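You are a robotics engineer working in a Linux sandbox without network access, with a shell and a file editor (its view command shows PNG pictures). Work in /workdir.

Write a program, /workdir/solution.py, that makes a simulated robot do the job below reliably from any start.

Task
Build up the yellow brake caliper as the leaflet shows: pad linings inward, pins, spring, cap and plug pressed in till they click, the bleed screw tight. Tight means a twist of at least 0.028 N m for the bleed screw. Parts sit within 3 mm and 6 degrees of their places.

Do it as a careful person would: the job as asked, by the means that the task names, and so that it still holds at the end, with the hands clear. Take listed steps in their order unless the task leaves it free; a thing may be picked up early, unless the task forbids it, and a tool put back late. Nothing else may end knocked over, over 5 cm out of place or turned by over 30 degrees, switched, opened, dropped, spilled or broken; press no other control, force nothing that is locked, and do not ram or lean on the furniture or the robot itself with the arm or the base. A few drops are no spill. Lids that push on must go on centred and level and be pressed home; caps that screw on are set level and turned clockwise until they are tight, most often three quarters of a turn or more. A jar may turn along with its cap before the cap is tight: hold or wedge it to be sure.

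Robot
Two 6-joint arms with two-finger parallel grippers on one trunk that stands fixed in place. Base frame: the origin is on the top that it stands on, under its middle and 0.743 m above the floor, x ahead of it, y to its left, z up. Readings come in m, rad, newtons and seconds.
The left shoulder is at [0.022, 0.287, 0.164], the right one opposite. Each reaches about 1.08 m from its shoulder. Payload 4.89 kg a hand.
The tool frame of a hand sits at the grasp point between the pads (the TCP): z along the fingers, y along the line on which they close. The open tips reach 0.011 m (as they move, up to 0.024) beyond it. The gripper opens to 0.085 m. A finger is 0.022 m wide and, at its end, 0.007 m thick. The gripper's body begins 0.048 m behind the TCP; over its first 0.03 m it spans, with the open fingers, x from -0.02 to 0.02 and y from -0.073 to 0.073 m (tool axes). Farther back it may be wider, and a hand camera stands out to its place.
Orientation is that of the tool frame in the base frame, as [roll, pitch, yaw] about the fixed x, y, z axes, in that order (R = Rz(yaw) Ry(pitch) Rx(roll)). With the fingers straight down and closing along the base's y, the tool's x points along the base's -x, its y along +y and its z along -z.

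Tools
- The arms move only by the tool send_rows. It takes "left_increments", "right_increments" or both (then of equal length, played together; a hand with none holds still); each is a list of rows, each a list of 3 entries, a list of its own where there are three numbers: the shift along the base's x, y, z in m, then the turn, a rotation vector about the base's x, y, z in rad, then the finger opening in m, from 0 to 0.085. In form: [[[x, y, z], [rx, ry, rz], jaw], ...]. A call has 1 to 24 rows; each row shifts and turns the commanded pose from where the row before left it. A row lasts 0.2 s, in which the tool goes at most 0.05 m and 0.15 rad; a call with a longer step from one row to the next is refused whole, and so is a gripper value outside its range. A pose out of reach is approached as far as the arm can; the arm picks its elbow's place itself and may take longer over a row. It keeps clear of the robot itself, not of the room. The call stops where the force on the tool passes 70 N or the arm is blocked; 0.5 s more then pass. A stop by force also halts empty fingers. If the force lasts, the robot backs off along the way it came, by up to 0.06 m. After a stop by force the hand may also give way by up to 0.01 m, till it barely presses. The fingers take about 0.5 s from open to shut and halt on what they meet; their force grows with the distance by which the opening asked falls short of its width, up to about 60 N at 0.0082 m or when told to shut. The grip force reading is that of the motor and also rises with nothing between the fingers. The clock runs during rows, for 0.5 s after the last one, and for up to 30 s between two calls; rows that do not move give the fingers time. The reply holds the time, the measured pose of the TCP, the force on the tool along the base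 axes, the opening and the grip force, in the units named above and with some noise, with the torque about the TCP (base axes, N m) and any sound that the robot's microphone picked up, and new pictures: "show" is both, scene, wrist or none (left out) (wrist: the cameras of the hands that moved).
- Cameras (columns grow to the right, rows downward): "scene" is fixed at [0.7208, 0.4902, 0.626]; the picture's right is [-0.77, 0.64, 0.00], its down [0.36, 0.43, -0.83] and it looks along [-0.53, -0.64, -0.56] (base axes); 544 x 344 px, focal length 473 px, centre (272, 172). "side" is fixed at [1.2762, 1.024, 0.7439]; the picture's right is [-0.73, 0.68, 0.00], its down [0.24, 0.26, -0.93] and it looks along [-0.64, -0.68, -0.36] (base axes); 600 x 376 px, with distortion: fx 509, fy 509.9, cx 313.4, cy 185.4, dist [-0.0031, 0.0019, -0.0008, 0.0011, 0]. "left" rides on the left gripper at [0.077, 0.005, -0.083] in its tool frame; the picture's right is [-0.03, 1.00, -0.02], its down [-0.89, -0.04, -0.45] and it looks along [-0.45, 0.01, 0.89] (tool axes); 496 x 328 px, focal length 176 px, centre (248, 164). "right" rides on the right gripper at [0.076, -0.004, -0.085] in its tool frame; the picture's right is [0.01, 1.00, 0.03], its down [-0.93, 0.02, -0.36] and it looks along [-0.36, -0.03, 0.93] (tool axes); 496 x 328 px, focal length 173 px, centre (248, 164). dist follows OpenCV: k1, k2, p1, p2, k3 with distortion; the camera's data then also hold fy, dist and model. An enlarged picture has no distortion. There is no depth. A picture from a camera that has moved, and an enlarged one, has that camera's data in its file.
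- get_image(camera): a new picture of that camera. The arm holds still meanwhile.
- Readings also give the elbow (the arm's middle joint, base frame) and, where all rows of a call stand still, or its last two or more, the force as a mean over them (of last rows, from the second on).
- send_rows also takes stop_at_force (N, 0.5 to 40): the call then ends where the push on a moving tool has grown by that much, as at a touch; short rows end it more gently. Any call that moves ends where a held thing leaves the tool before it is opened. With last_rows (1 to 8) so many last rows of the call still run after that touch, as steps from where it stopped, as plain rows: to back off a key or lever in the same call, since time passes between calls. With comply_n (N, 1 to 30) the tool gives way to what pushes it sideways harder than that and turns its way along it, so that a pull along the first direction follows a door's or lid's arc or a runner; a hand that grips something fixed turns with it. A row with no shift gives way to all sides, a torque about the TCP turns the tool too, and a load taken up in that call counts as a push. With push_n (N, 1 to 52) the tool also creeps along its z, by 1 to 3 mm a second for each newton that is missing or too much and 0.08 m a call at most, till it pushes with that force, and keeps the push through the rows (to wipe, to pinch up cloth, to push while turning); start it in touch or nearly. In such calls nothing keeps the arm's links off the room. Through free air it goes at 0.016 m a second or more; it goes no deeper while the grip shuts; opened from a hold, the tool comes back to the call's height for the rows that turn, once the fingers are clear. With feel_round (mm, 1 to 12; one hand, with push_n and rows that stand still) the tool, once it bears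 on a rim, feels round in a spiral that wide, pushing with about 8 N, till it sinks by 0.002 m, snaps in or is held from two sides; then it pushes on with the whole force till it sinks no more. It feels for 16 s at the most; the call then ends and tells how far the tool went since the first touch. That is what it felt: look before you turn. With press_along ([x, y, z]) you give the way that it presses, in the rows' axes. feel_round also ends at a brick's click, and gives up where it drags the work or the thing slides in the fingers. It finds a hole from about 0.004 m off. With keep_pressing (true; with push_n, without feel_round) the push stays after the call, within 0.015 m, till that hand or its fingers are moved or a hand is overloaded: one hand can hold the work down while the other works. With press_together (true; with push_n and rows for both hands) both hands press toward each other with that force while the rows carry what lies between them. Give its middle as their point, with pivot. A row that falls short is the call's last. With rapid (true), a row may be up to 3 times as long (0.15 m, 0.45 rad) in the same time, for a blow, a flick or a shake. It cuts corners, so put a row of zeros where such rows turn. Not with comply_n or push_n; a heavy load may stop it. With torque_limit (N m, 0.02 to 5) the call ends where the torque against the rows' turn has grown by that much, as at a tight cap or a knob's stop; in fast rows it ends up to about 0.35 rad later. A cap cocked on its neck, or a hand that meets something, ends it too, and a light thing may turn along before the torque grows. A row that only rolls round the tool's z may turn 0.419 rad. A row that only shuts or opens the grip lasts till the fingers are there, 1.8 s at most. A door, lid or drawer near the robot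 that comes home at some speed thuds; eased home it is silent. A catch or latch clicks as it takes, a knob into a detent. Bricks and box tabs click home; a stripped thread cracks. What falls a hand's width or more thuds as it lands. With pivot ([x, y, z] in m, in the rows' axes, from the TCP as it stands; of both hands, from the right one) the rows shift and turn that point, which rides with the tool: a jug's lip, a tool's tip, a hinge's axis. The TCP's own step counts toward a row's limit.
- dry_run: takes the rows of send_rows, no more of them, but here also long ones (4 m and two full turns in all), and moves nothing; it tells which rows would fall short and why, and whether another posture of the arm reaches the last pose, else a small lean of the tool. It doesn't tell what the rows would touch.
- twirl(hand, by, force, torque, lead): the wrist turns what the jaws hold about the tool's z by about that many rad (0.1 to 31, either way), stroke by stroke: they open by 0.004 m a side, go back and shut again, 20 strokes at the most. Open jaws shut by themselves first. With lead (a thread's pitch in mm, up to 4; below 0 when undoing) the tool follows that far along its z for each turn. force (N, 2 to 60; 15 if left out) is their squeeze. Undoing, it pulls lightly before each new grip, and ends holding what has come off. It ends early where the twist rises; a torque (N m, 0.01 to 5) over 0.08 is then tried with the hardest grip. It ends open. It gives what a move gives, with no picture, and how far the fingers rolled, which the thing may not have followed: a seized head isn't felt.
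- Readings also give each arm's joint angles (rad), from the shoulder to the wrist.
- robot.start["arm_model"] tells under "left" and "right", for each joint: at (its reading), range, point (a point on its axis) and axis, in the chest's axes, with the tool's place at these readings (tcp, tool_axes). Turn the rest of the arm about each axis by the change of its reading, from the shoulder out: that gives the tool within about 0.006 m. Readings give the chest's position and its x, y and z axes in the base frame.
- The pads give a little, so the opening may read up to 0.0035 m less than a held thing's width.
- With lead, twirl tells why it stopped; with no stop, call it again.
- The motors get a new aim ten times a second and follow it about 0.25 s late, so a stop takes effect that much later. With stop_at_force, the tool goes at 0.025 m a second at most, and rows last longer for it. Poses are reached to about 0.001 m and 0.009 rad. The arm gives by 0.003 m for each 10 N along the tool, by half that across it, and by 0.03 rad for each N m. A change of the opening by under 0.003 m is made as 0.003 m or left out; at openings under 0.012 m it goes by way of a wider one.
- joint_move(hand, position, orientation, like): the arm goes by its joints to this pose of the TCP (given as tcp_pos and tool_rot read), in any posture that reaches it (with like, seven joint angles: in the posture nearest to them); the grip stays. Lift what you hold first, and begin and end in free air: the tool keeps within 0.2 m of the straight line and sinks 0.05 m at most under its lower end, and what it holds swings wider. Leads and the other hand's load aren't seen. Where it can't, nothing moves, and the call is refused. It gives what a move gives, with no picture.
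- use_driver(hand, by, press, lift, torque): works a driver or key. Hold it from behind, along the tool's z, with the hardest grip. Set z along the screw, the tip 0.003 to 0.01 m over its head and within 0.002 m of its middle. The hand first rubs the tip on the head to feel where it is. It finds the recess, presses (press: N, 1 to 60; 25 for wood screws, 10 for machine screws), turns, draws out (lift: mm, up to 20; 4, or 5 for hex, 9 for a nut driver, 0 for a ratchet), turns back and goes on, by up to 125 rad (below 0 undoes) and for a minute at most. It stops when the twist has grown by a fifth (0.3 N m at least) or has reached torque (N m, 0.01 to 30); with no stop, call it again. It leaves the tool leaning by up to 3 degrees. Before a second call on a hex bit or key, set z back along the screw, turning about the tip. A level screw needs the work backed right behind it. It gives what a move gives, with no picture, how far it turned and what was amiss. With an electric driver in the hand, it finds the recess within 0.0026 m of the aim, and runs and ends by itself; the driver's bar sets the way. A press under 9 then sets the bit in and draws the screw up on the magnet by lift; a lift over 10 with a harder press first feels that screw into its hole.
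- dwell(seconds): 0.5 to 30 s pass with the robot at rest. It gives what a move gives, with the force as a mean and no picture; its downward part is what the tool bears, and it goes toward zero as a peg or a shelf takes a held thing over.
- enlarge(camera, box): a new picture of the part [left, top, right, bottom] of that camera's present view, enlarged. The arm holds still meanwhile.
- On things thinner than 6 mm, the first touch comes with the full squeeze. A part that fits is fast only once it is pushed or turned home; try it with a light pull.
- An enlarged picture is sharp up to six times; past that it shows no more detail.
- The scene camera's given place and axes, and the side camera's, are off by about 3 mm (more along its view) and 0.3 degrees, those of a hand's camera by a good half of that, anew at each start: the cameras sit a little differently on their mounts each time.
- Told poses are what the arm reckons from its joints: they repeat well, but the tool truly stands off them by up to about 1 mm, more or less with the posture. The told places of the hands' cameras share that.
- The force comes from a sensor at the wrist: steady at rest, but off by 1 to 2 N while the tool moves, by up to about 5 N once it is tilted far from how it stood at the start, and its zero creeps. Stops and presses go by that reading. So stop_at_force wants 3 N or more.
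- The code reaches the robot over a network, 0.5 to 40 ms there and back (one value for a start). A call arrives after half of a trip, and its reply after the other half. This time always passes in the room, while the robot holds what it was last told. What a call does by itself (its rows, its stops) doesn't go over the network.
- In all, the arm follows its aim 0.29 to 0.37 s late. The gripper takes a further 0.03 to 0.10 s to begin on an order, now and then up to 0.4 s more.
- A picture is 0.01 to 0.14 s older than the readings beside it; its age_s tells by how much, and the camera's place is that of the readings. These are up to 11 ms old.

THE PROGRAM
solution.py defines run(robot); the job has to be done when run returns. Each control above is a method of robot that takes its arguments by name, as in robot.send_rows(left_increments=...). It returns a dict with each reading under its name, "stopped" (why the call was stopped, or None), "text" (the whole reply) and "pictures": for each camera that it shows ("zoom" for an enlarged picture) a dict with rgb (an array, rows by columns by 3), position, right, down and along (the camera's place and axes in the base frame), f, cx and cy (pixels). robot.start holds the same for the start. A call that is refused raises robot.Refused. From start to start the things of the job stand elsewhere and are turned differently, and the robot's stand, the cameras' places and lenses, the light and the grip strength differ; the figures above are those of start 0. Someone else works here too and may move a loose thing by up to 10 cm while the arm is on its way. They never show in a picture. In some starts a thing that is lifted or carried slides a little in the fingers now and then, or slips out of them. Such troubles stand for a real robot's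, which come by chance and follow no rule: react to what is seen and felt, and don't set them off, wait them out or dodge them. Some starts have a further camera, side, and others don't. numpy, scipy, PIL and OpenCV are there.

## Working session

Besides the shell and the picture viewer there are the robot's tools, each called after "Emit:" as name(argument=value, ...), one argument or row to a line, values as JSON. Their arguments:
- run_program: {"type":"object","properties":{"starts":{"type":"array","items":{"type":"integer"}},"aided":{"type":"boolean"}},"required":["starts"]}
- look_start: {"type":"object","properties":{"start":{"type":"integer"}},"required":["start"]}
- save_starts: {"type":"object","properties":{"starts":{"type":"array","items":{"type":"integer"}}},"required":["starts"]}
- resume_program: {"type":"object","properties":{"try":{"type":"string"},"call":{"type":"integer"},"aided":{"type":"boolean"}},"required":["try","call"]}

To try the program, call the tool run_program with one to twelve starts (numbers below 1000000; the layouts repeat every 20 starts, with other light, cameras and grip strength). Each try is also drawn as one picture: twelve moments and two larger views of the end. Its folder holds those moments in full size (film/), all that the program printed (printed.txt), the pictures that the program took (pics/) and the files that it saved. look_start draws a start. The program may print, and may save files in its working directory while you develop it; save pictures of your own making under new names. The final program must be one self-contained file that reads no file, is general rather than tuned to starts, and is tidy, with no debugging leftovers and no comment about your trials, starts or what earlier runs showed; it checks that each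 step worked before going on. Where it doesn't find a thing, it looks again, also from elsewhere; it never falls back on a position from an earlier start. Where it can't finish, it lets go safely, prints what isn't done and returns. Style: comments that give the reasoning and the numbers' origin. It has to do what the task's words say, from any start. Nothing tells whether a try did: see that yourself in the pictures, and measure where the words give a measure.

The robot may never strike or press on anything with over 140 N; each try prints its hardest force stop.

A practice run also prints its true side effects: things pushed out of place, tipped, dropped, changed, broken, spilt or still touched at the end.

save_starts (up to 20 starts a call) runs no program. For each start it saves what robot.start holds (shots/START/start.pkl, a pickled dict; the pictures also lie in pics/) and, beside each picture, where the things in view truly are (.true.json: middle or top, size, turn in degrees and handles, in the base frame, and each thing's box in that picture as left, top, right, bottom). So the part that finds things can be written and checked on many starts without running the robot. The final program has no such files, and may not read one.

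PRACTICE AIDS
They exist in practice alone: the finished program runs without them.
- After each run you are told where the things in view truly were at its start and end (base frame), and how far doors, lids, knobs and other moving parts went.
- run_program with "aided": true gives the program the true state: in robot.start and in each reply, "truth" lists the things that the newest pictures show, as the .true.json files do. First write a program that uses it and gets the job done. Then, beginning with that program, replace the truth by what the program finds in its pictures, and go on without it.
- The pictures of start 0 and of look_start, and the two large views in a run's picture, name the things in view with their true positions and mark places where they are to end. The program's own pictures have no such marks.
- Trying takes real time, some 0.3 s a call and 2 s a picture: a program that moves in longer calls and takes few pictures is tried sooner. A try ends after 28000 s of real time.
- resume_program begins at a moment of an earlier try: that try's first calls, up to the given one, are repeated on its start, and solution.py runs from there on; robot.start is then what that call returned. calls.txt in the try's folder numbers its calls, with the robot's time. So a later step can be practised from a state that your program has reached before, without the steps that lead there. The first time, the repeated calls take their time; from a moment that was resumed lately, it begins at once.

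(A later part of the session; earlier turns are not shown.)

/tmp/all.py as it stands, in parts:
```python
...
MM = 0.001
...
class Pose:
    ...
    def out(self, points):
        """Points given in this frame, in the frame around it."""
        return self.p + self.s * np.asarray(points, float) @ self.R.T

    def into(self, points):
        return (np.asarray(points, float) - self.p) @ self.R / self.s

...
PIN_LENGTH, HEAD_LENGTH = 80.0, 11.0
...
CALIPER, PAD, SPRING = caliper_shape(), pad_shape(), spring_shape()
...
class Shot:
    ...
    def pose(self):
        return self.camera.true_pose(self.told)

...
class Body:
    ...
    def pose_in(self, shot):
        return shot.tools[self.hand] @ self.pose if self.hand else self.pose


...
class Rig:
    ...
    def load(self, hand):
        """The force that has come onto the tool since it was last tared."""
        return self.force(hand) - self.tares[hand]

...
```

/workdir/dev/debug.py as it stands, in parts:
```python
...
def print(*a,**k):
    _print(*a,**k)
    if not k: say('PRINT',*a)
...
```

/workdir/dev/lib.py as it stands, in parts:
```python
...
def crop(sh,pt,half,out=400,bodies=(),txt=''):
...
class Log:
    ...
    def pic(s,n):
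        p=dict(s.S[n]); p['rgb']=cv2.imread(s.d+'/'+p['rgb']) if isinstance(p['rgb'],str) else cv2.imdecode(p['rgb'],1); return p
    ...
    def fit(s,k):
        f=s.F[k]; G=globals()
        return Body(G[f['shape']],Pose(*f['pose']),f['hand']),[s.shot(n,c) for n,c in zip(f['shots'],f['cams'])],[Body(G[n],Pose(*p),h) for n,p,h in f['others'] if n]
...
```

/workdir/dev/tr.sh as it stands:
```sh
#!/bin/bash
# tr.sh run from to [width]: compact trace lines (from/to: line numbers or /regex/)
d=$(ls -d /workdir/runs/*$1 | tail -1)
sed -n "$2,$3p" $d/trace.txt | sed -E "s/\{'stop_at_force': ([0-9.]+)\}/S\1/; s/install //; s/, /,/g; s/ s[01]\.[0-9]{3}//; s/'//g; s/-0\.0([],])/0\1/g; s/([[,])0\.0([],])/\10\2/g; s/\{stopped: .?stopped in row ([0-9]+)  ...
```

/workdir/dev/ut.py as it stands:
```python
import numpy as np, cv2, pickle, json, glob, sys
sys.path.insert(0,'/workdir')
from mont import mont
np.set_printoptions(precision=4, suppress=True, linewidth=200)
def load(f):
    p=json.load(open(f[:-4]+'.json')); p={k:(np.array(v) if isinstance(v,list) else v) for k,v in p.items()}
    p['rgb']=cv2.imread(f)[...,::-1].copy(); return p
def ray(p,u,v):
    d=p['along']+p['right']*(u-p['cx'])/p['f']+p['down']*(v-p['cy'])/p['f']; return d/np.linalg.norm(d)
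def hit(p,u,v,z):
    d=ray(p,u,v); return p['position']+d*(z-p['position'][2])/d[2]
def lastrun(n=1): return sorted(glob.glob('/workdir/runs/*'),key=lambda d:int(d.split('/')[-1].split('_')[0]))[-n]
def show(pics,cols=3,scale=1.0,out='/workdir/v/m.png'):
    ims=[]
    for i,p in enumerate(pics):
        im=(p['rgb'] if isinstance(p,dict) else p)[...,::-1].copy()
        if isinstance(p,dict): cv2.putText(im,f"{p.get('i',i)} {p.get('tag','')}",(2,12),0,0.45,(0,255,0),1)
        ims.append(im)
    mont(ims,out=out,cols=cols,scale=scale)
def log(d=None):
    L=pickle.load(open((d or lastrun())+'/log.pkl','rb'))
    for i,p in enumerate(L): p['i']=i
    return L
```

View /workdir/v/m.png

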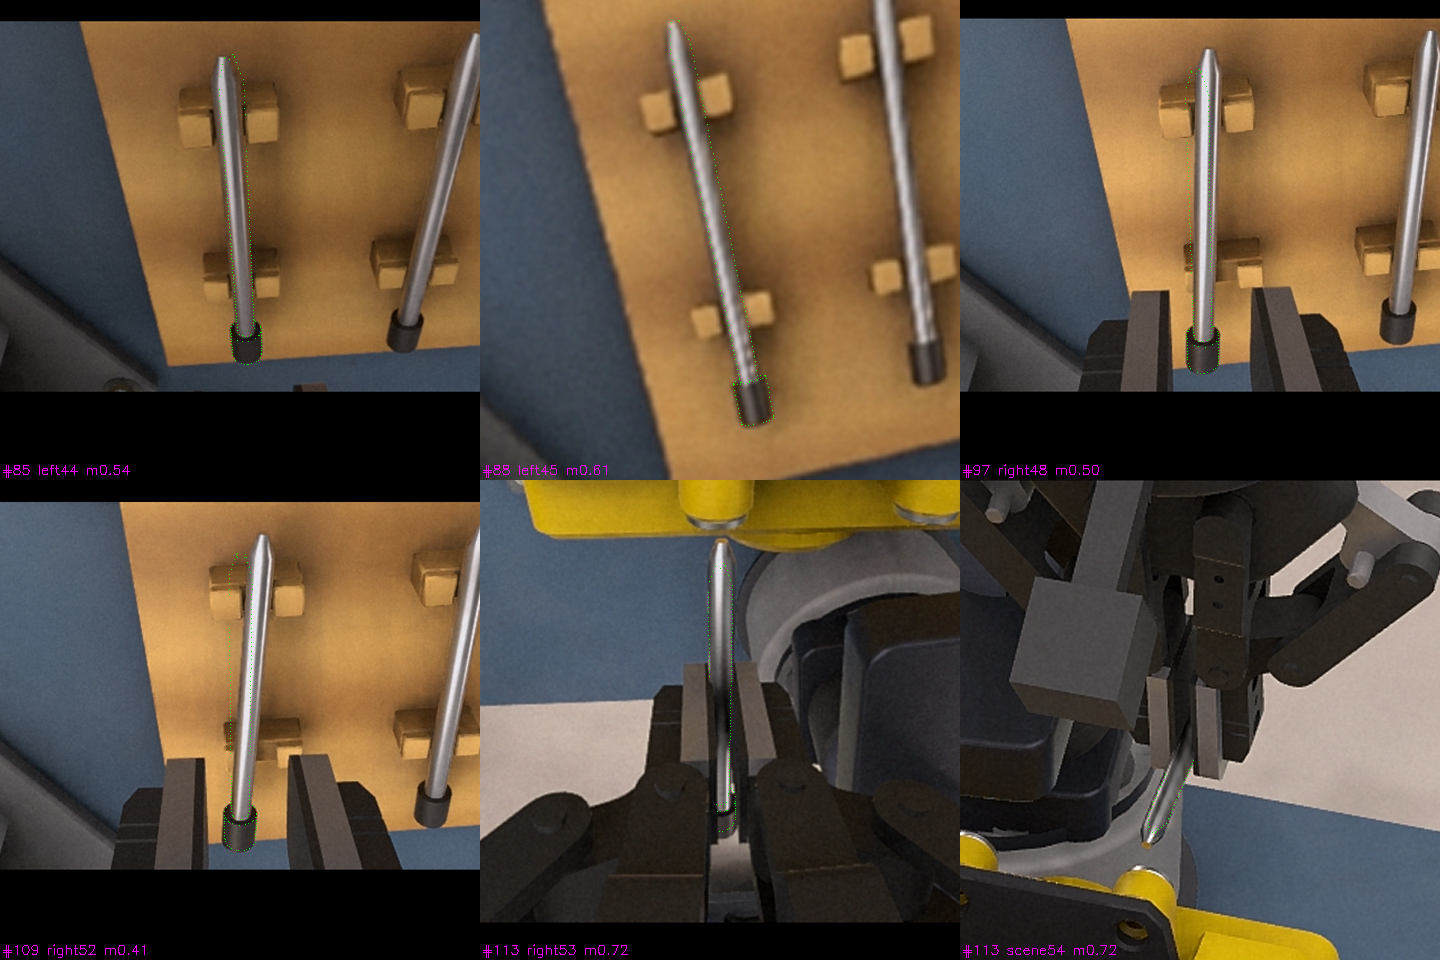

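```bash
cd /workdir/dev && cat > t15.py <<'E'
from lib import *
L=Log('033_start59')
R=[]
for n in (54,56,55,57):
    p=L.pic(n); R.append(cv2.resize(p['rgb'],(700,450),interpolation=cv2.INTER_CUBIC))
show(R,2)
E
python t15.py; ls ../runs/033_start59/film; grep -n "" ../runs/033_start59/calls.txt | sed -n '175,200p' | cut -c1-150
```

```text
00_0s.png
01_17s.png
02_43s.png
03_80s.png
04_105s.png
05_136s.png
06_176s.png
07_218s.png
08_259s.png
09_330s.png
10_408s.png
11_494s.png
175:175 208.4 s send_rows
176:176 209.3 s send_rows
177:177 210.2 s send_rows
178:178 211.1 s send_rows
179:179 211.9 s send_rows
180:180 213.1 s send_rows
181:181 214.9 s send_rows
182:182 215.8 s send_rows
183:183 216.9 s send_rows
184:184 218.4 s send_rows
185:185 218.4 s enlarge
186:186 218.5 s enlarge
187:187 219.2 s dry_run
188:188 219.2 s dry_run
189:189 219.2 s dry_run
190:190 223.7 s send_rows
191:191 223.7 s enlarge
192:192 223.8 s enlarge
193:193 223.8 s enlarge
194:194 225.0 s enlarge
195:195 225.3 s enlarge
196:196 225.6 s enlarge
197:197 225.9 s enlarge
198:198 226.2 s enlarge
199:199 226.6 s enlarge
200:200 226.9 s enlarge
```

View /workdir/v/m.png

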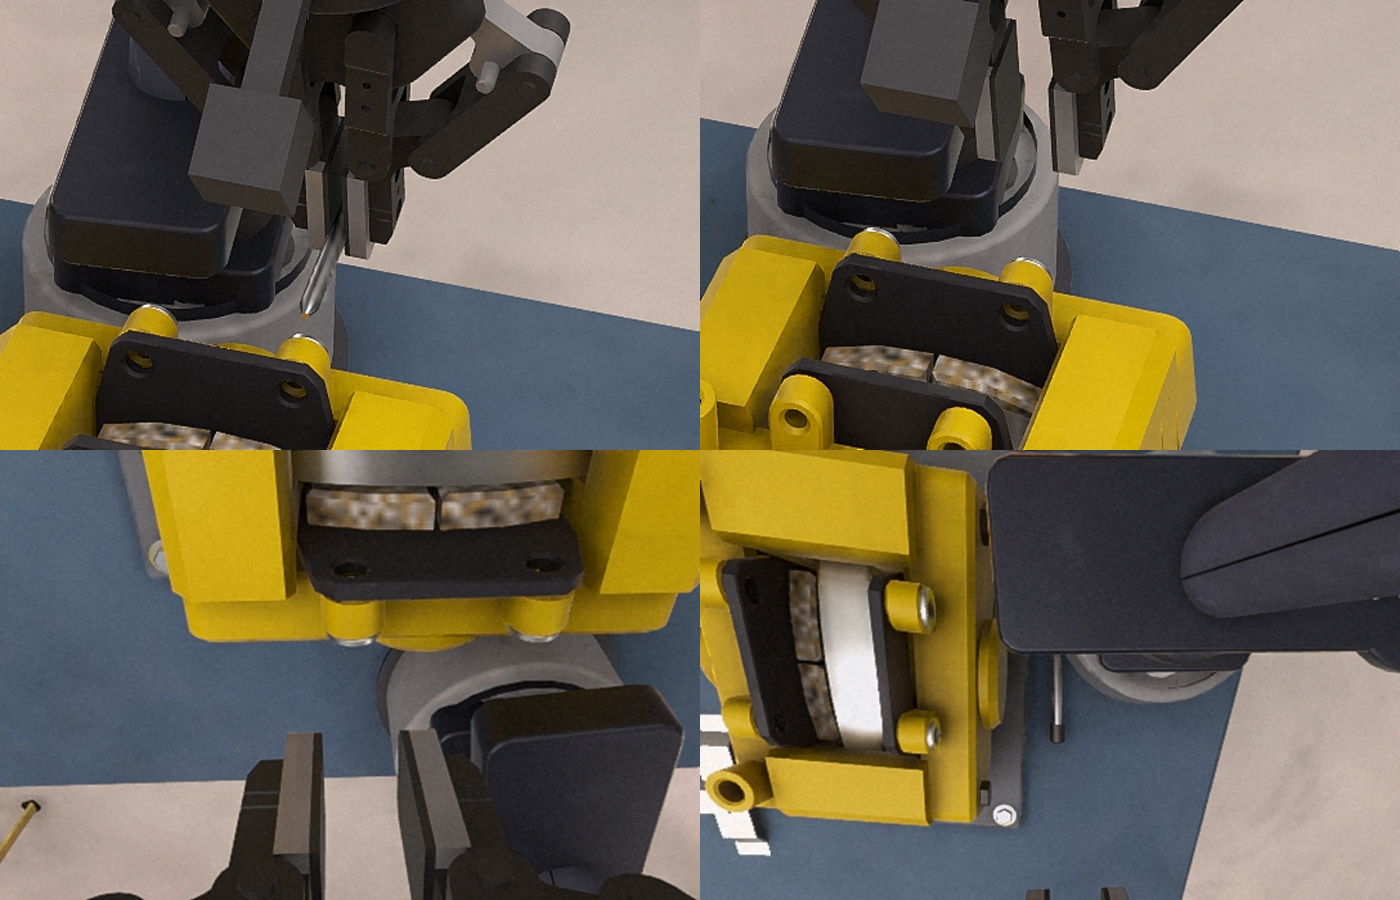

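```bash
cd /workdir/dev && cat > t15.py <<'E'
from lib import *
L=Log('033_start59')
b,shots,o=L.fit(113); cal=[t for t in o if t.shape is CALIPER][0]
R=[]
for sh in shots:
    tip=b.pose_in(sh).out(PIN_LENGTH*MM*X); print(cal.pose.into(tip)/MM, b.pose.s, cal.pose.s)
    R.append(crop(sh,tip,0.025,600,[b,cal]))
show(R,2)
E
python t15.py; tail -20 ../runs/033_start59/printed.txt | cut -c1-300
```

```text
[-22.9212 -42.9318 111.6684] 0.9889121415675498 0.9889121395039476
[-22.9212 -42.9318 111.6684] 0.9889121415675498 0.9889121395039476
first pin: the fingers met something on their way down
first pin: the fingers met something on their way down
first pin: the fingers met something on their way down
first pin: the fingers met something on their way down
first pin: it does not show where it was let go
first pin: the right arm has no free way to [ 0.049 -0.119  0.6  ]
first pin: the right arm has no free way to [ 0.093 -0.72   0.6  ]
first pin: neither hand has room to take the first pin to its seat
first pin: neither hand has room to take the first pin to its seat
first pin: the right arm has no free way to [ 0.05  -0.119  0.6  ]
Stopped: the first pin is not in after 10 attempts. Not fitted: first pin, second pin, spring, bleed screw, inlet plug, dust cap
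real 668 s, cpu 103, 317 pictures, 215 MB
```

View /workdir/v/m.png

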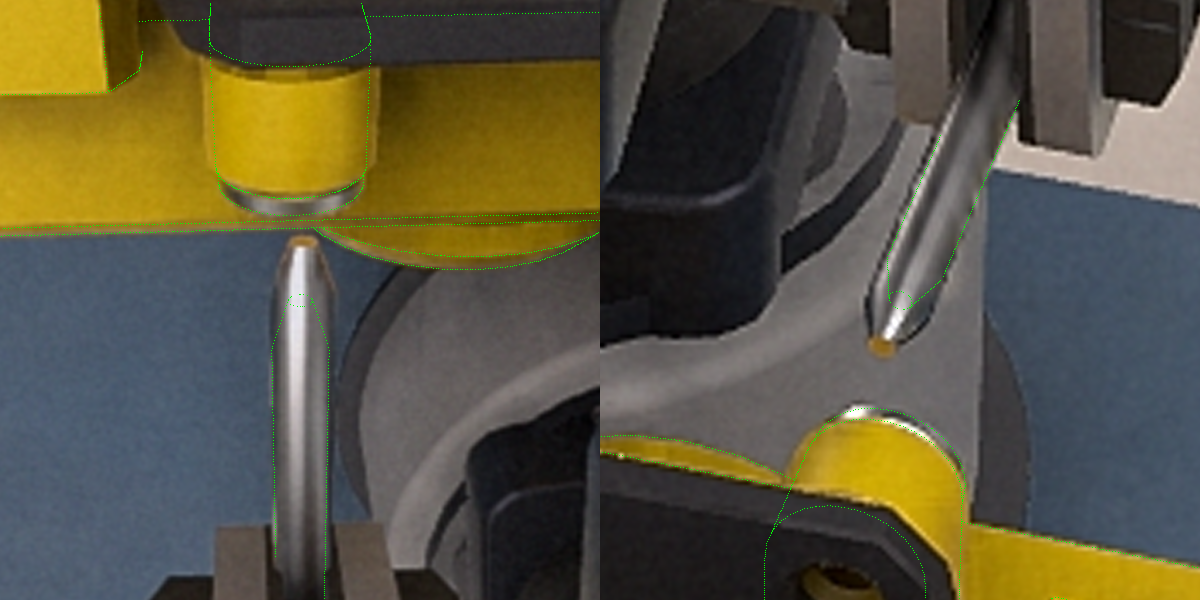

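```bash
cd /workdir && dev/tr.sh 033_start59 262 1050 260 | grep -v "fit#" | sed -n '8,48p'
```

```text
 242.4  way left [ 1.38  0.62  0.19 -1.77] [ 0.35  0.31  0.19 -0.44] room [1. 1.] top 0.19 n 18
 249.4 look_at travel l 18  [305.1,187.8,186.3] F [-0.4,-0.1,0.6] gap 19.2 0.0 
 249.4  way left [ 0.35  0.31  0.19 -0.43] [ 1.85  0.27  0.6  -1.5 ] room [1. 1.] top 0.60 n 26
 257.8 make_way travel l 24  [-113.7,195.0,601.0] F [-0.6,0.1,0.2] gap 19.2 0.0 
 258.9 make_way travel l 2  [-143.3,197.5,601.1] F [-0.1,0.1,0.2] gap 19.2 0.1 
 258.9  way right [ 1.26  0.27  0.6  -1.5 ] [ 1.38  0.64  0.19 -1.76] room [1. 1.] top 0.60 n 24
 264.4 look_at travel r 24  [48.8,235.5,188.0] F [1.1,-0.4,0] gap 14.7 0.0 
 264.4  way right [ 1.38  0.64  0.19 -1.76] [ 0.58  0.3   0.19 -0.99] room [1. 1.] top 0.19 n 14
 270.6 look_at travel r 16  [236.6,-145.7,187.0] F [0.3,0.1,-0.2] gap 14.7 0.1 
 270.6  way right [ 0.58  0.3   0.19 -0.99] [ 1.07  0.27  0.6  -1.5 ] room [1. 1.] top 0.60 n 15
 275.3 make_way travel r 15  [71.4,-119.2,599.8] F [0.6,-0.5,-0.6] gap 14.7 0.1 
 275.3  DRY row 17,18,19,20,21,24 (row 17: the arm would meet the other arm; short by 0.033 m and 0.052 rad; another posture of the arm reaches the last pose)
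 275.3  DRY row 9,10,11,12,13 (row 9: the arm would meet the other arm; short by 0.063 m and 0.105 rad; another posture of the arm reaches the last pose)
 275.3  way left [ 1.85  0.27  0.6  -1.5 ] [ 1.42  0.59  0.19 -0.94] room [0.8 1. ] top 0.60 n 31
 281.1 look_at travel l 24  [211.0,-160.4,209.8] F [-0.4,0.4,0] gap 19.2 0.0 
 283.4 look_at travel l 8  [16.0,-182.9,186.7] F [-0.4,0.1,0] gap 19.2 0.1 
 283.4  way left [ 1.42  0.59  0.19 -0.94] [ 0.86  0.46  0.19 -0.71] room [1. 1.] top 0.19 n 10
 288.7 look_at travel l 10  [258.9,-18.4,187.5] F [-0.7,0.1,0.4] gap 19.2 0.1 
 288.7  way left [ 0.86  0.46  0.19 -0.71] [ 0.86  0.27  0.6  -1.5 ] room [1. 1.] top 0.60 n 15
 297.1 make_way travel l 15  [133.6,126.7,600.8] F [-1.2,-0.5,-0.5] gap 19.2 0.1 
 297.1  way right [ 1.07  0.27  0.6  -1.5 ] [ 1.17  0.84  0.19 -1.97] None
 297.1  way right [ 1.07  0.27  0.6  -1.5 ] [ 1.15  0.82  0.19 -2.78] room [-0.21  1.  ] top 0.60 n 28
 303.1 look_at travel r 24  [357.3,385.8,188.0] F [0.3,0,-0.2] gap 14.7 0.2 
 304.6 look_at travel r 4  [277.5,386.4,188.2] F [0.7,0.1,-0.1] gap 14.7 0.0 
 304.6  way right [ 1.15  0.82  0.19 -2.79] [ 1.15  0.27  0.6  -1.5 ] None
 304.6 PRINT first pin: the right arm has no free way to [ 0.049 -0.119  0.6  ]
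 304.6  way right [ 1.15  0.82  0.19 -2.79] [ 1.35  0.44  0.26 -2.58] room [1. 1.] top 0.26 n 15
 311.5 look_at travel r 15  [26.4,38.5,257.2] F [0.7,0.3,-0.2] gap 14.7 0.1 
 311.5  way right [ 1.35  0.44  0.26 -2.58] [ 1.25  0.27  0.6  -1.5 ] room [1. 1.] top 0.60 n 13
 319.2 make_way travel r 13  [19.0,-121.5,600.0] F [0.1,0.4,-0.3] gap 14.7 0.1 
 319.2  way left [ 0.87  0.27  0.6  -1.5 ] [ 1.33  0.53  0.19 -1.82] room [1. 1.] top 0.57 n 16
 323.1 look_at travel l 16  [58.0,-123.3,186.5] F [-0.3,0.2,0.8] gap 19.2 0.1 
 323.1  way left [ 1.33  0.53  0.19 -1.81] [ 1.38  0.62  0.19 -1.76] room [1. 1.] top 0.19 n 4
 327.3 look_at travel l 4  [46.8,-209.8,187.1] F [-0.2,-0.1,0.6] gap 19.2 0.0 
 327.3  way left [ 1.38  0.62  0.19 -1.76] [ 0.35  0.31  0.19 -0.44] room [1. 1.] top 0.19 n 18
 334.3 look_at travel l 18  [305.4,189.0,187.2] F [-0.8,-1.0,-0.9] gap 19.2 0.1 
 334.3  way left [ 0.35  0.31  0.19 -0.44] [ 1.85  0.27  0.6  -1.5 ] room [1. 1.] top 0.60 n 26
 342.6 make_way travel l 24  [-114.3,193.4,600.2] F [-0.2,-1.5,-0.5] gap 19.2 0.0 
 343.7 make_way travel l 2  [-142.2,196.3,600.1] F [0.1,0.1,0] gap 19.2 0.1 
 343.7  way right [ 1.25  0.27  0.6  -1.5 ] [ 1.38  0.64  0.19 -1.76] room [1. 1.] top 0.60 n 24
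 349.3 look_at travel r 24  [48.9,235.1,186.9] F [1.4,0.1,-0.4] gap 14.7 0.1 
```

```bash
cd /workdir && dev/tr.sh 033_start53 528 546 170; echo; dev/tr.sh 033_start64 497 528 170; dev/tr.sh 033_start64 618 660 170 | grep -v "settled"
```

```text
 522.3  fit#200 match_among CAP [42.0,-193.9,25.8] [0,0,43.1] d[-0.6,0.1,0] m0.97 n129 [ri88]
 523.5 take settle r 2  [42.6,-193.6,66.2] F [-0.8,0.4,-0.2] gap 22.8 0.2 
 524.4 take settle r 1  [42.1,-194.0,66.2] F [-0.1,0.5,0.1] gap 22.8 0.1 
 525.7 attempt take r 1 S7.0 [41.9,-194.0,52.2] F [-0.6,0.5,-0.4] gap 22.8 0.1 {right hand out of reach,approached as far as the arm can: "row 1 (row 1: the arm would mee
 526.6 take settle r 1  [42.0,-193.9,52.2] F [-0.5,0.3,-0.6] gap 22.8 0.0 {right hand out of reach,approached as far as the arm can: "row 1 (row 1: the arm would meet the
 527.5 take settle r 1  [42.0,-194.1,51.4] F [-0.7,0.4,0.1] gap 22.8 0.1 {right hand out of reach,approached as far as the arm can: "row 1 (row 1: the arm would meet the 
 528.4 take settle r 1  [42.0,-194.1,51.4] F [-0.6,0.5,0.1] gap 22.8 0.1 {right hand out of reach,approached as far as the arm can: "row 1 (row 1: the arm would meet the 
 529.4 take settle r 1  [42.0,-194.1,51.4] F [-0.8,0.5,-0.1] gap 22.8 0.0 {right hand out of reach,approached as far as the arm can: "row 1 (row 1: the arm would meet the
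 530.3 take settle r 1  [42.0,-194.1,51.4] F [-0.7,0.4,0] gap 22.8 0.0 {right hand out of reach,approached as far as the arm can: "row 1 (row 1: the arm would meet the ro
 531.2 take settle r 1  [42.0,-194.1,51.4] F [-0.6,0.6,0] gap 22.8 0.0 {right hand out of reach,approached as far as the arm can: "row 1 (row 1: the arm would meet the ro
 532.1 take settle r 1  [42.0,-194.1,51.4] F [-0.6,0.6,0] gap 22.8 0.1 {right hand out of reach,approached as far as the arm can: "row 1 (row 1: the arm would meet the ro
 533.2 take grip r 1  [42.0,-194.1,51.4] F [-0.7,0.5,0] gap 6.0 0.0 
 534.8 take grip r 1  [42.0,-194.1,51.4] F [-0.7,0.5,0] gap 22.8 0.2 
 535.7 attempt take r 1  [41.6,-194.1,91.2] F [-0.4,0.1,-0.1] gap 22.8 0.1 
 535.7 PRINT dust cap: the fingers missed it
 535.7  way right [1.02 0.18 0.09 0.78] [ 1.81  0.27  0.6  -1.5 ] room [1. 1.] top 0.60 n 24
 541.4 make_way travel r 24  [-134.4,-189.3,599.3] F [-0.3,0.4,0.1] gap 22.8 0.1 
 541.4  way left [ 0.82  0.27  0.6  -1.5 ] [ 1.44  0.6   0.18 -1.7 ] room [0.92 1.  ] top 0.58 n 19
 546.0 look_at travel l 19  [7.6,-193.8,182.6] F [-0.5,-0.2,0.3] gap 22.8 0.1 

 377.7 take settle r 1  [34.0,253.1,41.1] F [0,0.1,0.9] gap 18.8 0.1 
 378.9 take grip r 1  [34.0,253.0,41.0] F [0,0.4,0.8] gap 10.4 24.4 
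 380.6 attempt carry_in r 5  [34.0,253.3,76.1] F [-0.3,0.2,-0.1] gap 10.4 23.6 
 380.6  way right [ 1.41  0.66  0.08 -0.19] [ 1.19  0.41  0.17 -2.53] room [1. 1.] top 0.17 n 17
 384.8 carry_in travel r 17  [89.2,9.5,168.9] F [-0.4,0.6,0.4] gap 10.4 23.7 
 386.1 attempt carry_in r 1 S7.0 [89.6,8.9,152.9] F [-0.4,0.3,0.8] gap 10.4 23.7 
 386.1  fit#245 close_look CALIPER [133.9,-42.4,-3.8] [0.1,0,93.1] d[-1.3,-0.6,0] m0.64 n712 [ri140]
 386.1  fit#246 close_look CALIPER [134.2,-41.5,-3.5] [0.1,0,93.1] d[0.3,0.9,0.3] m0.76 n408 [sc141]
 386.1  fit#247 close_look CALIPER [134.9,-41.9,-3.2] [0.1,0,93.1] d[1.1,0.5,0.6] m0.65 n1118 [si142]
 386.1  fit#248 see_in_hand SCREW [-1.2,-0.4,7.3] [-179.7,-1.3,179.8] d[-0.8,-0.4,0.6] m0.52 n232 [ri140,sc141,si142]
 386.1  fit#249 <lambda> SCREW [-1.9,-0.4,8.5] [-179.8,19.3,179.8] d[-0.1,-0.4,1.2] m0.38 n201 [ri140,sc141,si142]
 386.1  fit#250 <lambda> SCREW [-4.1,0,5.2] [-179.8,7.5,179.8] d[-0.1,0,-1.6] m0.26 n190 [ri140,sc141,si142]
 386.1  fit#251 <lambda> SCREW [-6.3,0,5.0] [-179.7,-0.2,179.8] d[-0.8,0,-1.8] m0.24 n205 [ri140,sc141,si142]
 386.1  fit#252 <lambda> SCREW [-7.0,0,5.0] [-179.7,-7.7,179.8] d[0,0,-1.9] m0.23 n224 [ri140,sc141,si142]
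 386.1  fit#253 <lambda> SCREW [-8.1,-0.1,7.2] [-179.7,-20.8,179.8] d[1.0,-0.1,-0.3] m0.28 n246 [ri140,sc141,si142]
 386.1  fit#254 <lambda> SCREW [-1.2,-0.2,11.8] [-179.8,19.3,179.8] d[0.6,-0.2,-0.4] m0.28 n219 [ri140,sc141,si142]
 386.1  fit#255 <lambda> SCREW [-3.9,-0.2,10.8] [-179.7,4.7,179.8] d[0.1,-0.2,-1.0] m0.33 n221 [ri140,sc141,si142]
 386.1  fit#256 <lambda> SCREW [-5.8,-0.2,12.7] [-179.7,-0.8,179.8] d[-0.3,-0.2,1.0] m0.36 n253 [ri140,sc141,si142]
 386.1  fit#257 <lambda> SCREW [-5.7,-0.3,12.3] [-179.7,-8.8,179.8] d[1.2,-0.3,0.4] m0.42 n261 [ri140,sc141,si142]
 386.1  fit#258 <lambda> SCREW [-8.6,-0.2,11.2] [-179.7,-19.7,179.8] d[0.4,-0.2,-1.4] m0.35 n245 [ri140,sc141,si142]
 386.1  fit#259 <lambda> SCREW [5.4,-0.1,6.5] [-179.8,19.7,179.8] d[2.2,-0.1,-0.7] m0.29 n209 [ri140,sc141,si142]
 386.1  fit#260 <lambda> SCREW [0.4,-0.4,5.7] [-179.7,2.9,179.8] d[-0.6,-0.4,-1.1] m0.59 n214 [ri140,sc141,si142]
 386.1  fit#261 <lambda> SCREW [-1.2,-0.4,7.3] [-179.7,-1.3,179.8] d[-0.8,-0.4,0.6] m0.52 n232 [ri140,sc141,si142]
 386.1  fit#262 <lambda> SCREW [-3.0,-0.3,8.8] [-179.7,-7.3,179.8] d[-1.0,-0.3,1.9] m0.59 n230 [ri140,sc141,si142]
 386.1  fit#263 <lambda> SCREW [-6.5,-0.1,8.3] [-179.7,-19.7,179.8] d[-2.5,-0.1,0.8] m0.27 n244 [ri140,sc141,si142]
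 386.1  fit#264 <lambda> SCREW [4.4,0,13.7] [-179.8,20.6,179.8] d[1.2,0,1.4] m0.27 n272 [ri140,sc141,si142]
 386.1  fit#265 <lambda> SCREW [1.3,0,12.4] [-179.8,6.8,179.8] d[0.3,0,0.6] m0.31 n258 [ri140,sc141,si142]
 386.1  fit#266 <lambda> SCREW [-0.2,-0.1,11.4] [-179.7,0.3,179.8] d[0.3,-0.1,-0.3] m0.23 n262 [ri140,sc141,si142]
 386.1  fit#267 <lambda> SCREW [-3.0,-0.3,8.9] [-179.7,-7.3,179.8] d[-1.1,-0.3,-3.0] m0.59 n238 [ri140,sc141,si142]
 386.1  fit#268 <lambda> SCREW [-4.1,-0.1,13.1] [-179.7,-21.0,179.8] d[-0.1,-0.1,0.6] m0.17 n296 [ri140,sc141,si142]
 386.1  fit#269 <lambda> SCREW [7.6,0,8.7] [-179.8,19.4,179.8] d[-0.5,0,1.4] m0.30 n266 [ri140,sc141,si142]
 386.1  fit#270 <lambda> SCREW [3.9,0,8.6] [-179.7,8.5,179.8] d[-2.1,0,1.8] m0.36 n239 [ri140,sc141,si142]
 550.6 tighten roll r 6 {pivot: [0,0.0,0],torque_limit: 0.085} [87.9,8.4,123.4] F [2.8,-0.7,0.4] gap 10.4 23.7 T 0.0 j -0.433 
 551.6 tighten grip r 1  [87.2,8.8,124.5] F [0.2,0.3,-0.4] gap 20.4 0.2 T 0.0 j -0.435 
 553.5 tighten roll r 6  [87.3,8.8,124.2] F [-0.6,0.4,0.4] gap 20.4 0.0 T 0.0 j -2.529 
 554.6 tighten grip r 1  [87.7,8.0,123.9] F [1.2,-1.7,0.4] gap 10.4 23.6 T 0.0 j -2.529 
 560.1 tighten roll r 24 {pivot: [0,0.0,0],torque_limit: 0.085} [87.7,8.4,123.7] F [-0.4,0.6,0.2] gap 10.4 23.8 T 0.01 j -0.848 
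 562.0 tighten roll r 6 {pivot: [0,0.0,0],torque_limit: 0.085} [87.9,8.5,123.6] F [0.1,1.0,0.3] gap 10.4 23.2 T 0.01 j -0.435 
 563.0 let_go grip r 1  [87.9,8.5,123.6] F [-0.3,0.6,0.3] gap 20.4 0.1 
 564.5 put_away let_go r 4  [87.8,8.9,174.0] F [-0.7,0.4,-0.3] gap 20.4 0.1 
 564.5 PRINT bleed screw: its thread has not taken
 564.5  way right [ 1.19  0.41  0.17 -0.44] [ 1.22  0.44  0.19 -0.35] room [0.99 1.  ] top 0.19 n 3
 566.0 look_at travel r 3  [87.6,43.1,186.6] F [-0.4,0.2,-0.2] gap 20.4 0.1 
 566.0  fit#279 close_look CALIPER [134.6,-42.7,-3.8] [0.1,0,93.1] d[0.8,-0.3,0] m0.73 n866 [ri144]
 566.0  fit#280 close_look CALIPER [135.4,-42.3,-2.5] [0.1,0,93.1] d[0.7,0.4,1.3] m0.72 n787 [sc145]
 566.0  fit#281 close_look CALIPER [135.6,-42.2,-3.0] [0.1,0,93.1] d[1.0,0.6,0.8] m0.63 n1312 [si146]
 566.0 PLAN bleed screw right begun cost 0.00 short 0.000 [[1.19,0.41,0.12,-2.54],[1.19,0.41,0.12,-2.53]]
 566.0  way right [ 1.22  0.44  0.19 -0.35] [ 1.19  0.41  0.17 -2.54] room [1. 1.] top 0.19 n 17
 571.1 take travel r 17  [88.2,8.0,175.2] F [-0.5,0.7,0.2] gap 20.4 0.1 
 572.1 take settle r 2  [88.4,8.2,149.9] F [-0.5,0.4,0.4] gap 20.4 0.1 
 573.8 attempt take r 1 S7.0 [88.2,8.6,124.5] F [-0.6,0,0.4] gap 20.4 0.0 
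 574.9 take grip r 1  [88.3,8.5,124.5] F [-0.4,0,0.5] gap 10.4 23.5 
 576.0 slide tare r 2  [88.3,8.5,124.5] F [-0.5,0.2,0.4] gap 10.4 23.1 
 576.9 attempt slide r 1 S7.0 [88.3,8.5,124.5] F [-0.9,-1.2,5.3] gap 10.4 23.3 
 577.7 tighten ease r 1  [88.3,8.5,124.5] F [-0.7,-0.5,3.5] gap 10.4 23.5 T 0.0 j -2.534 
 583.2 tighten roll r 24 {pivot: [-0.000,-0.000,-0.026],torque_limit: 0.085} [88.3,7.8,124.2] F [-0.6,-0.1,3.0] gap 10.4 23.9 T 0.02 j -0.857 
 585.1 tighten roll r 6 {pivot: [-0.000,-0.000,-0.026],torque_limit: 0.085} [88.1,7.7,124.1] F [-0.5,0,3.2] gap 10.4 23.4 T 0.02 j -0.438 
 586.2 tighten grip r 1  [88.0,7.4,123.1] F [-0.3,0.6,0.9] gap 20.4 0.1 T 0.02 j -0.438 
 588.0 tighten roll r 6  [88.1,7.5,122.9] F [-0.7,0.3,0.1] gap 20.4 0.0 T 0.0 j -2.538 
 588.9 tighten settle r 1  [88.7,8.4,124.9] F [-0.7,0.3,0.3] gap 20.4 0.1 T 0.0 j -2.538 
 590.0 tighten grip r 1  [88.6,8.5,124.9] F [-0.9,0.3,0.3] gap 10.4 23.8 T 0.0 j -2.538 
 595.5 tighten roll r 24 {pivot: [0,0.0,0],torque_limit: 0.085} [88.3,7.6,124.8] F [-0.8,0.5,0.5] gap 10.4 23.6 T 0.02 j -0.857 
 597.4 tighten roll r 6 {pivot: [0,0.0,0],torque_limit: 0.085} [88.2,7.6,124.7] F [-3.0,-2.6,1.0] gap 10.4 23.8 T 0.04 j -0.44 
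 598.8 tighten grip r 1  [88.1,7.6,124.7] F [-0.8,0.4,0.4] gap 20.4 0.1 T 0.01 j -0.438 
 600.7 tighten roll r 6  [88.5,8.1,124.5] F [-0.7,0.6,0.1] gap 20.4 0.1 T 0.01 j -2.531 
 601.6 tighten settle r 1  [88.4,7.9,124.4] F [-0.1,0.5,0.3] gap 20.4 0.0 T 0.0 j -2.538 
```

```bash
cd /workdir && dev/tr.sh 033_start64 536 618 150 | grep -v "fit#\|tighten grip\|tighten settle" | cut -c1-130 | awk 'NR<16 || NR%5==0'; dev/tr.sh 033_start64 661 684 150 | grep -v "fit#" | cut -c1-130 | head -12; sed -n 531p runs/033_start53/trace.txt | cut -c150-400
```

```text
 389.0 carry_in settle r 1  [90.7,10.2,154.0] F [-0.3,0.5,0.8] gap 10.4 23.7 
 390.3 attempt carry_in r 1 S7.0 [91.5,9.9,138.8] F [-0.5,0.2,0.7] gap 10.4 23.4 
 391.2 carry_in settle r 1  [91.8,10.6,138.9] F [-0.9,0.3,0.6] gap 10.4 23.5 
 392.0 carry_in settle r 1  [91.1,10.4,137.8] F [-1.0,0.3,0.7] gap 10.4 23.9 
 392.9 carry_in settle r 1  [91.1,10.5,137.9] F [-0.7,0.3,0.3] gap 10.4 23.9 
 393.8 carry_in settle r 1  [91.1,10.5,137.8] F [-0.9,0.5,0.4] gap 10.4 24.1 
 394.7 carry_in settle r 1  [91.7,10.0,138.8] F [-0.5,0.2,0.8] gap 10.4 23.9 
 395.6 carry_in settle r 1  [91.4,10.0,138.6] F [-0.4,0,0.5] gap 10.4 23.7 
 396.6 slide tare r 2  [91.5,10.0,138.7] F [-0.5,0.1,0.6] gap 10.4 24.5 
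 398.2 carry_in slide r 4 S7.0 [91.4,10.2,128.1] F [-0.9,0.2,1.5] gap 10.4 24.3 {STOP4}
 401.9 tighten roll r 15 {pivot: [-0.003,-0.001,-0.028],torque_limit: 0.085} [90.4,8.6,127.6] F [-0.8,-5.4,1.5] gap 10.8 25.4 T 0.
 405.2 tighten roll r 6  [91.1,9.8,128.3] F [-0.5,0.3,0.6] gap 20.8 0.0 T 0.02 j -2.574 
 411.7 tighten roll r 15 {pivot: [0,0.0,0],torque_limit: 0.085} [88.0,8.1,125.8] F [0,0.9,0.7] gap 10.4 23.0 T 0.02 j -0.431 
 414.7 tighten roll r 6  [87.4,7.6,125.5] F [-0.2,0.4,-0.1] gap 20.4 0.0 T 0.01 j -2.525 
 419.4 tighten roll r 15 {pivot: [0,0.0,0],torque_limit: 0.085} [87.9,8.8,125.2] F [2.0,4.1,0.4] gap 10.4 23.5 T 0.02 j -0.426 
 440.4 tighten roll r 6  [87.6,8.5,125.2] F [-0.6,0.6,0.4] gap 20.4 0.0 T 0.0 j -2.525 
 464.7 tighten roll r 6 {pivot: [0,0.0,0],torque_limit: 0.085} [87.9,8.7,124.2] F [5.0,1.3,0.4] gap 10.4 23.4 T 0.01 j -0.431 
 487.8 tighten roll r 24 {pivot: [0,0.0,0],torque_limit: 0.085} [87.9,8.6,123.9] F [2.2,2.7,-0.1] gap 10.4 23.0 T 0.01 j -0.86 
 504.0 tighten roll r 6  [87.8,8.2,124.6] F [-0.8,-0.2,0.1] gap 20.4 0.1 T 0.01 j -2.534 
 524.7 tighten roll r 6 {pivot: [0,0.0,0],torque_limit: 0.085} [87.9,8.2,123.8] F [-0.1,0.7,-2.8] gap 10.4 23.8 T 0.01 j -0.433 
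 548.7 tighten roll r 24 {pivot: [0,0.0,0],torque_limit: 0.085} [87.9,8.3,123.4] F [2.6,-1.3,0.1] gap 10.4 23.4 T 0.0 j -0.848 
 602.7 tighten grip r 1  [88.3,8.1,124.5] F [-0.8,0.8,0.4] gap 10.4 23.7 T 0.0 j -2.538 
 603.9 tighten roll r 24 {pivot: [0,0.0,0],torque_limit: 0.085} [88.3,8.1,124.5] F [-0.4,0.4,0.3] gap 10.8 24.1 T 0.0 j -2.435 {ST
 604.8 tighten roll r 10 {torque_limit: 0.085} [88.3,8.1,124.5] F [-0.1,0.6,0.1] gap 10.8 23.6 T 0.0 j -2.431 {STOP3}
 605.9 tighten roll r 2  [88.3,8.1,124.5] F [-0.4,0.4,-0.1] gap 10.8 23.5 T 0.11 j -2.426 
 606.9 tighten twist r 0 {seconds: 0.5} [88.3,8.1,124.5] F [-0.3,0.3,-0.2] gap 10.8 23.9 T 0.1 j -2.426 
 607.9 tighten twist r 0 {seconds: 0.5} [88.3,8.1,124.5] F [-0.3,0.3,-0.2] gap 10.8 23.5 T 0.1 j -2.426 
 608.9 tighten twist r 0 {seconds: 0.5} [88.3,8.1,124.5] F [-0.3,0.3,-0.2] gap 10.8 23.2 T 0.09 j -2.426 
 609.9 tighten twist r 0 {seconds: 0.5} [88.3,8.1,124.5] F [-0.3,0.3,-0.2] gap 10.8 23.9 T 0.09 j -2.426 
 610.9 tighten twist r 0 {seconds: 0.5} [88.3,8.1,124.5] F [-0.3,0.4,-0.3] gap 10.8 23.9 T 0.09 j -2.426 
 612.0 let_go grip r 1  [88.3,8.1,124.4] F [-0.4,0.5,-0.3] gap 20.4 0.0 
 613.5 attempt let_go r 4  [88.4,7.6,174.6] F [-0.4,0.7,0.2] gap 20.4 0.1 
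 613.5 MEASURE bleed screw fast [ 0.1  0.1 -0. ] 1.4
the arm can': "row 1 (row 1: the arm would meet the robot's body; short by 0.012 m and 0.0 rad)"}
```

```bash
cd /workdir/dev && cat > t16.py <<'E'
import glob,json,collections,numpy as np
R=collections.defaultdict(dict)
for f in glob.glob('/workdir/shots/*/pics/*.true.json'):
    s=int(f.split('/')[3])
    for t in json.load(open(f))['things']: R[t['name']][(s,tuple(t['centre']))]=t
for n,d in R.items():
    P=np.array([t['centre'] for t in d.values()])
    print(n[:40].ljust(40),len(d),len({k[0] for k in d}),'x',P[:,0].min().round(2),P[:,0].max().round(2),'y',P[:,1].min().round(2),P[:,1].max().round(2),'z',np.median(P[:,2]).round(3),list(d.values())[0].get('size'))
    if not any(w in n for w in('pad','pin','spring','screw','plug','cap','caliper','rack','block','leaflet')):
        print('    ',[(k[0]%20,)+tuple(np.round(k[1][:2],2).tolist()) for k in d][:14])
E
python t16.py
```

```text
caliper pad                              110 55 x 0.05 0.53 y -0.45 0.28 z 0.046 [0.074, 0.015, 0.073]
pad pin                                  110 55 x 0.09 0.59 y -0.28 0.22 z 0.028 [0.01, 0.01, 0.093]
pad spring                               55 55 x 0.01 0.38 y -0.38 0.23 z 0.01 [0.098, 0.021, 0.027]
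bleed screw                              50 50 x 0.04 0.53 y -0.33 0.28 z 0.02 [0.012, 0.011, 0.031]
dust cap                                 49 49 x 0.03 0.6 y -0.33 0.26 z 0.023 [0.013, 0.013, 0.015]
inlet plug                               54 54 x 0.03 0.54 y -0.38 0.32 z 0.018 [0.018, 0.018, 0.023]
leaflet                                  47 47 x 0.16 0.49 y -0.27 0.13 z 0.129 [0.421, 0.193, 0.266]
pad rack                                 37 37 x 0.09 0.5 y -0.44 0.28 z 0.011 [0.107, 0.126, 0.029]
brake cleaner can                        15 15 x 0.56 0.64 y 0.4 0.52 z 0.108 [0.062, 0.062, 0.228]
     [(19, 0.64, 0.48), (13, 0.63, 0.52), (19, 0.64, 0.48), (6, 0.56, 0.4), (6, 0.56, 0.4), (13, 0.63, 0.52), (6, 0.56, 0.4), (19, 0.64, 0.48), (6, 0.56, 0.4), (19, 0.64, 0.48), (6, 0.56, 0.4), (19, 0.64, 0.48), (6, 0.56, 0.4), (19, 0.64, 0.48)]
small parts block                        31 31 x 0.2 0.58 y -0.31 0.24 z 0.012 [0.208, 0.148, 0.033]
copper paste tub                         1 1 x 0.6 0.6 y -0.89 -0.89 z 0.043 [0.098, 0.098, 0.101]
     [(6, 0.6, -0.89)]
```

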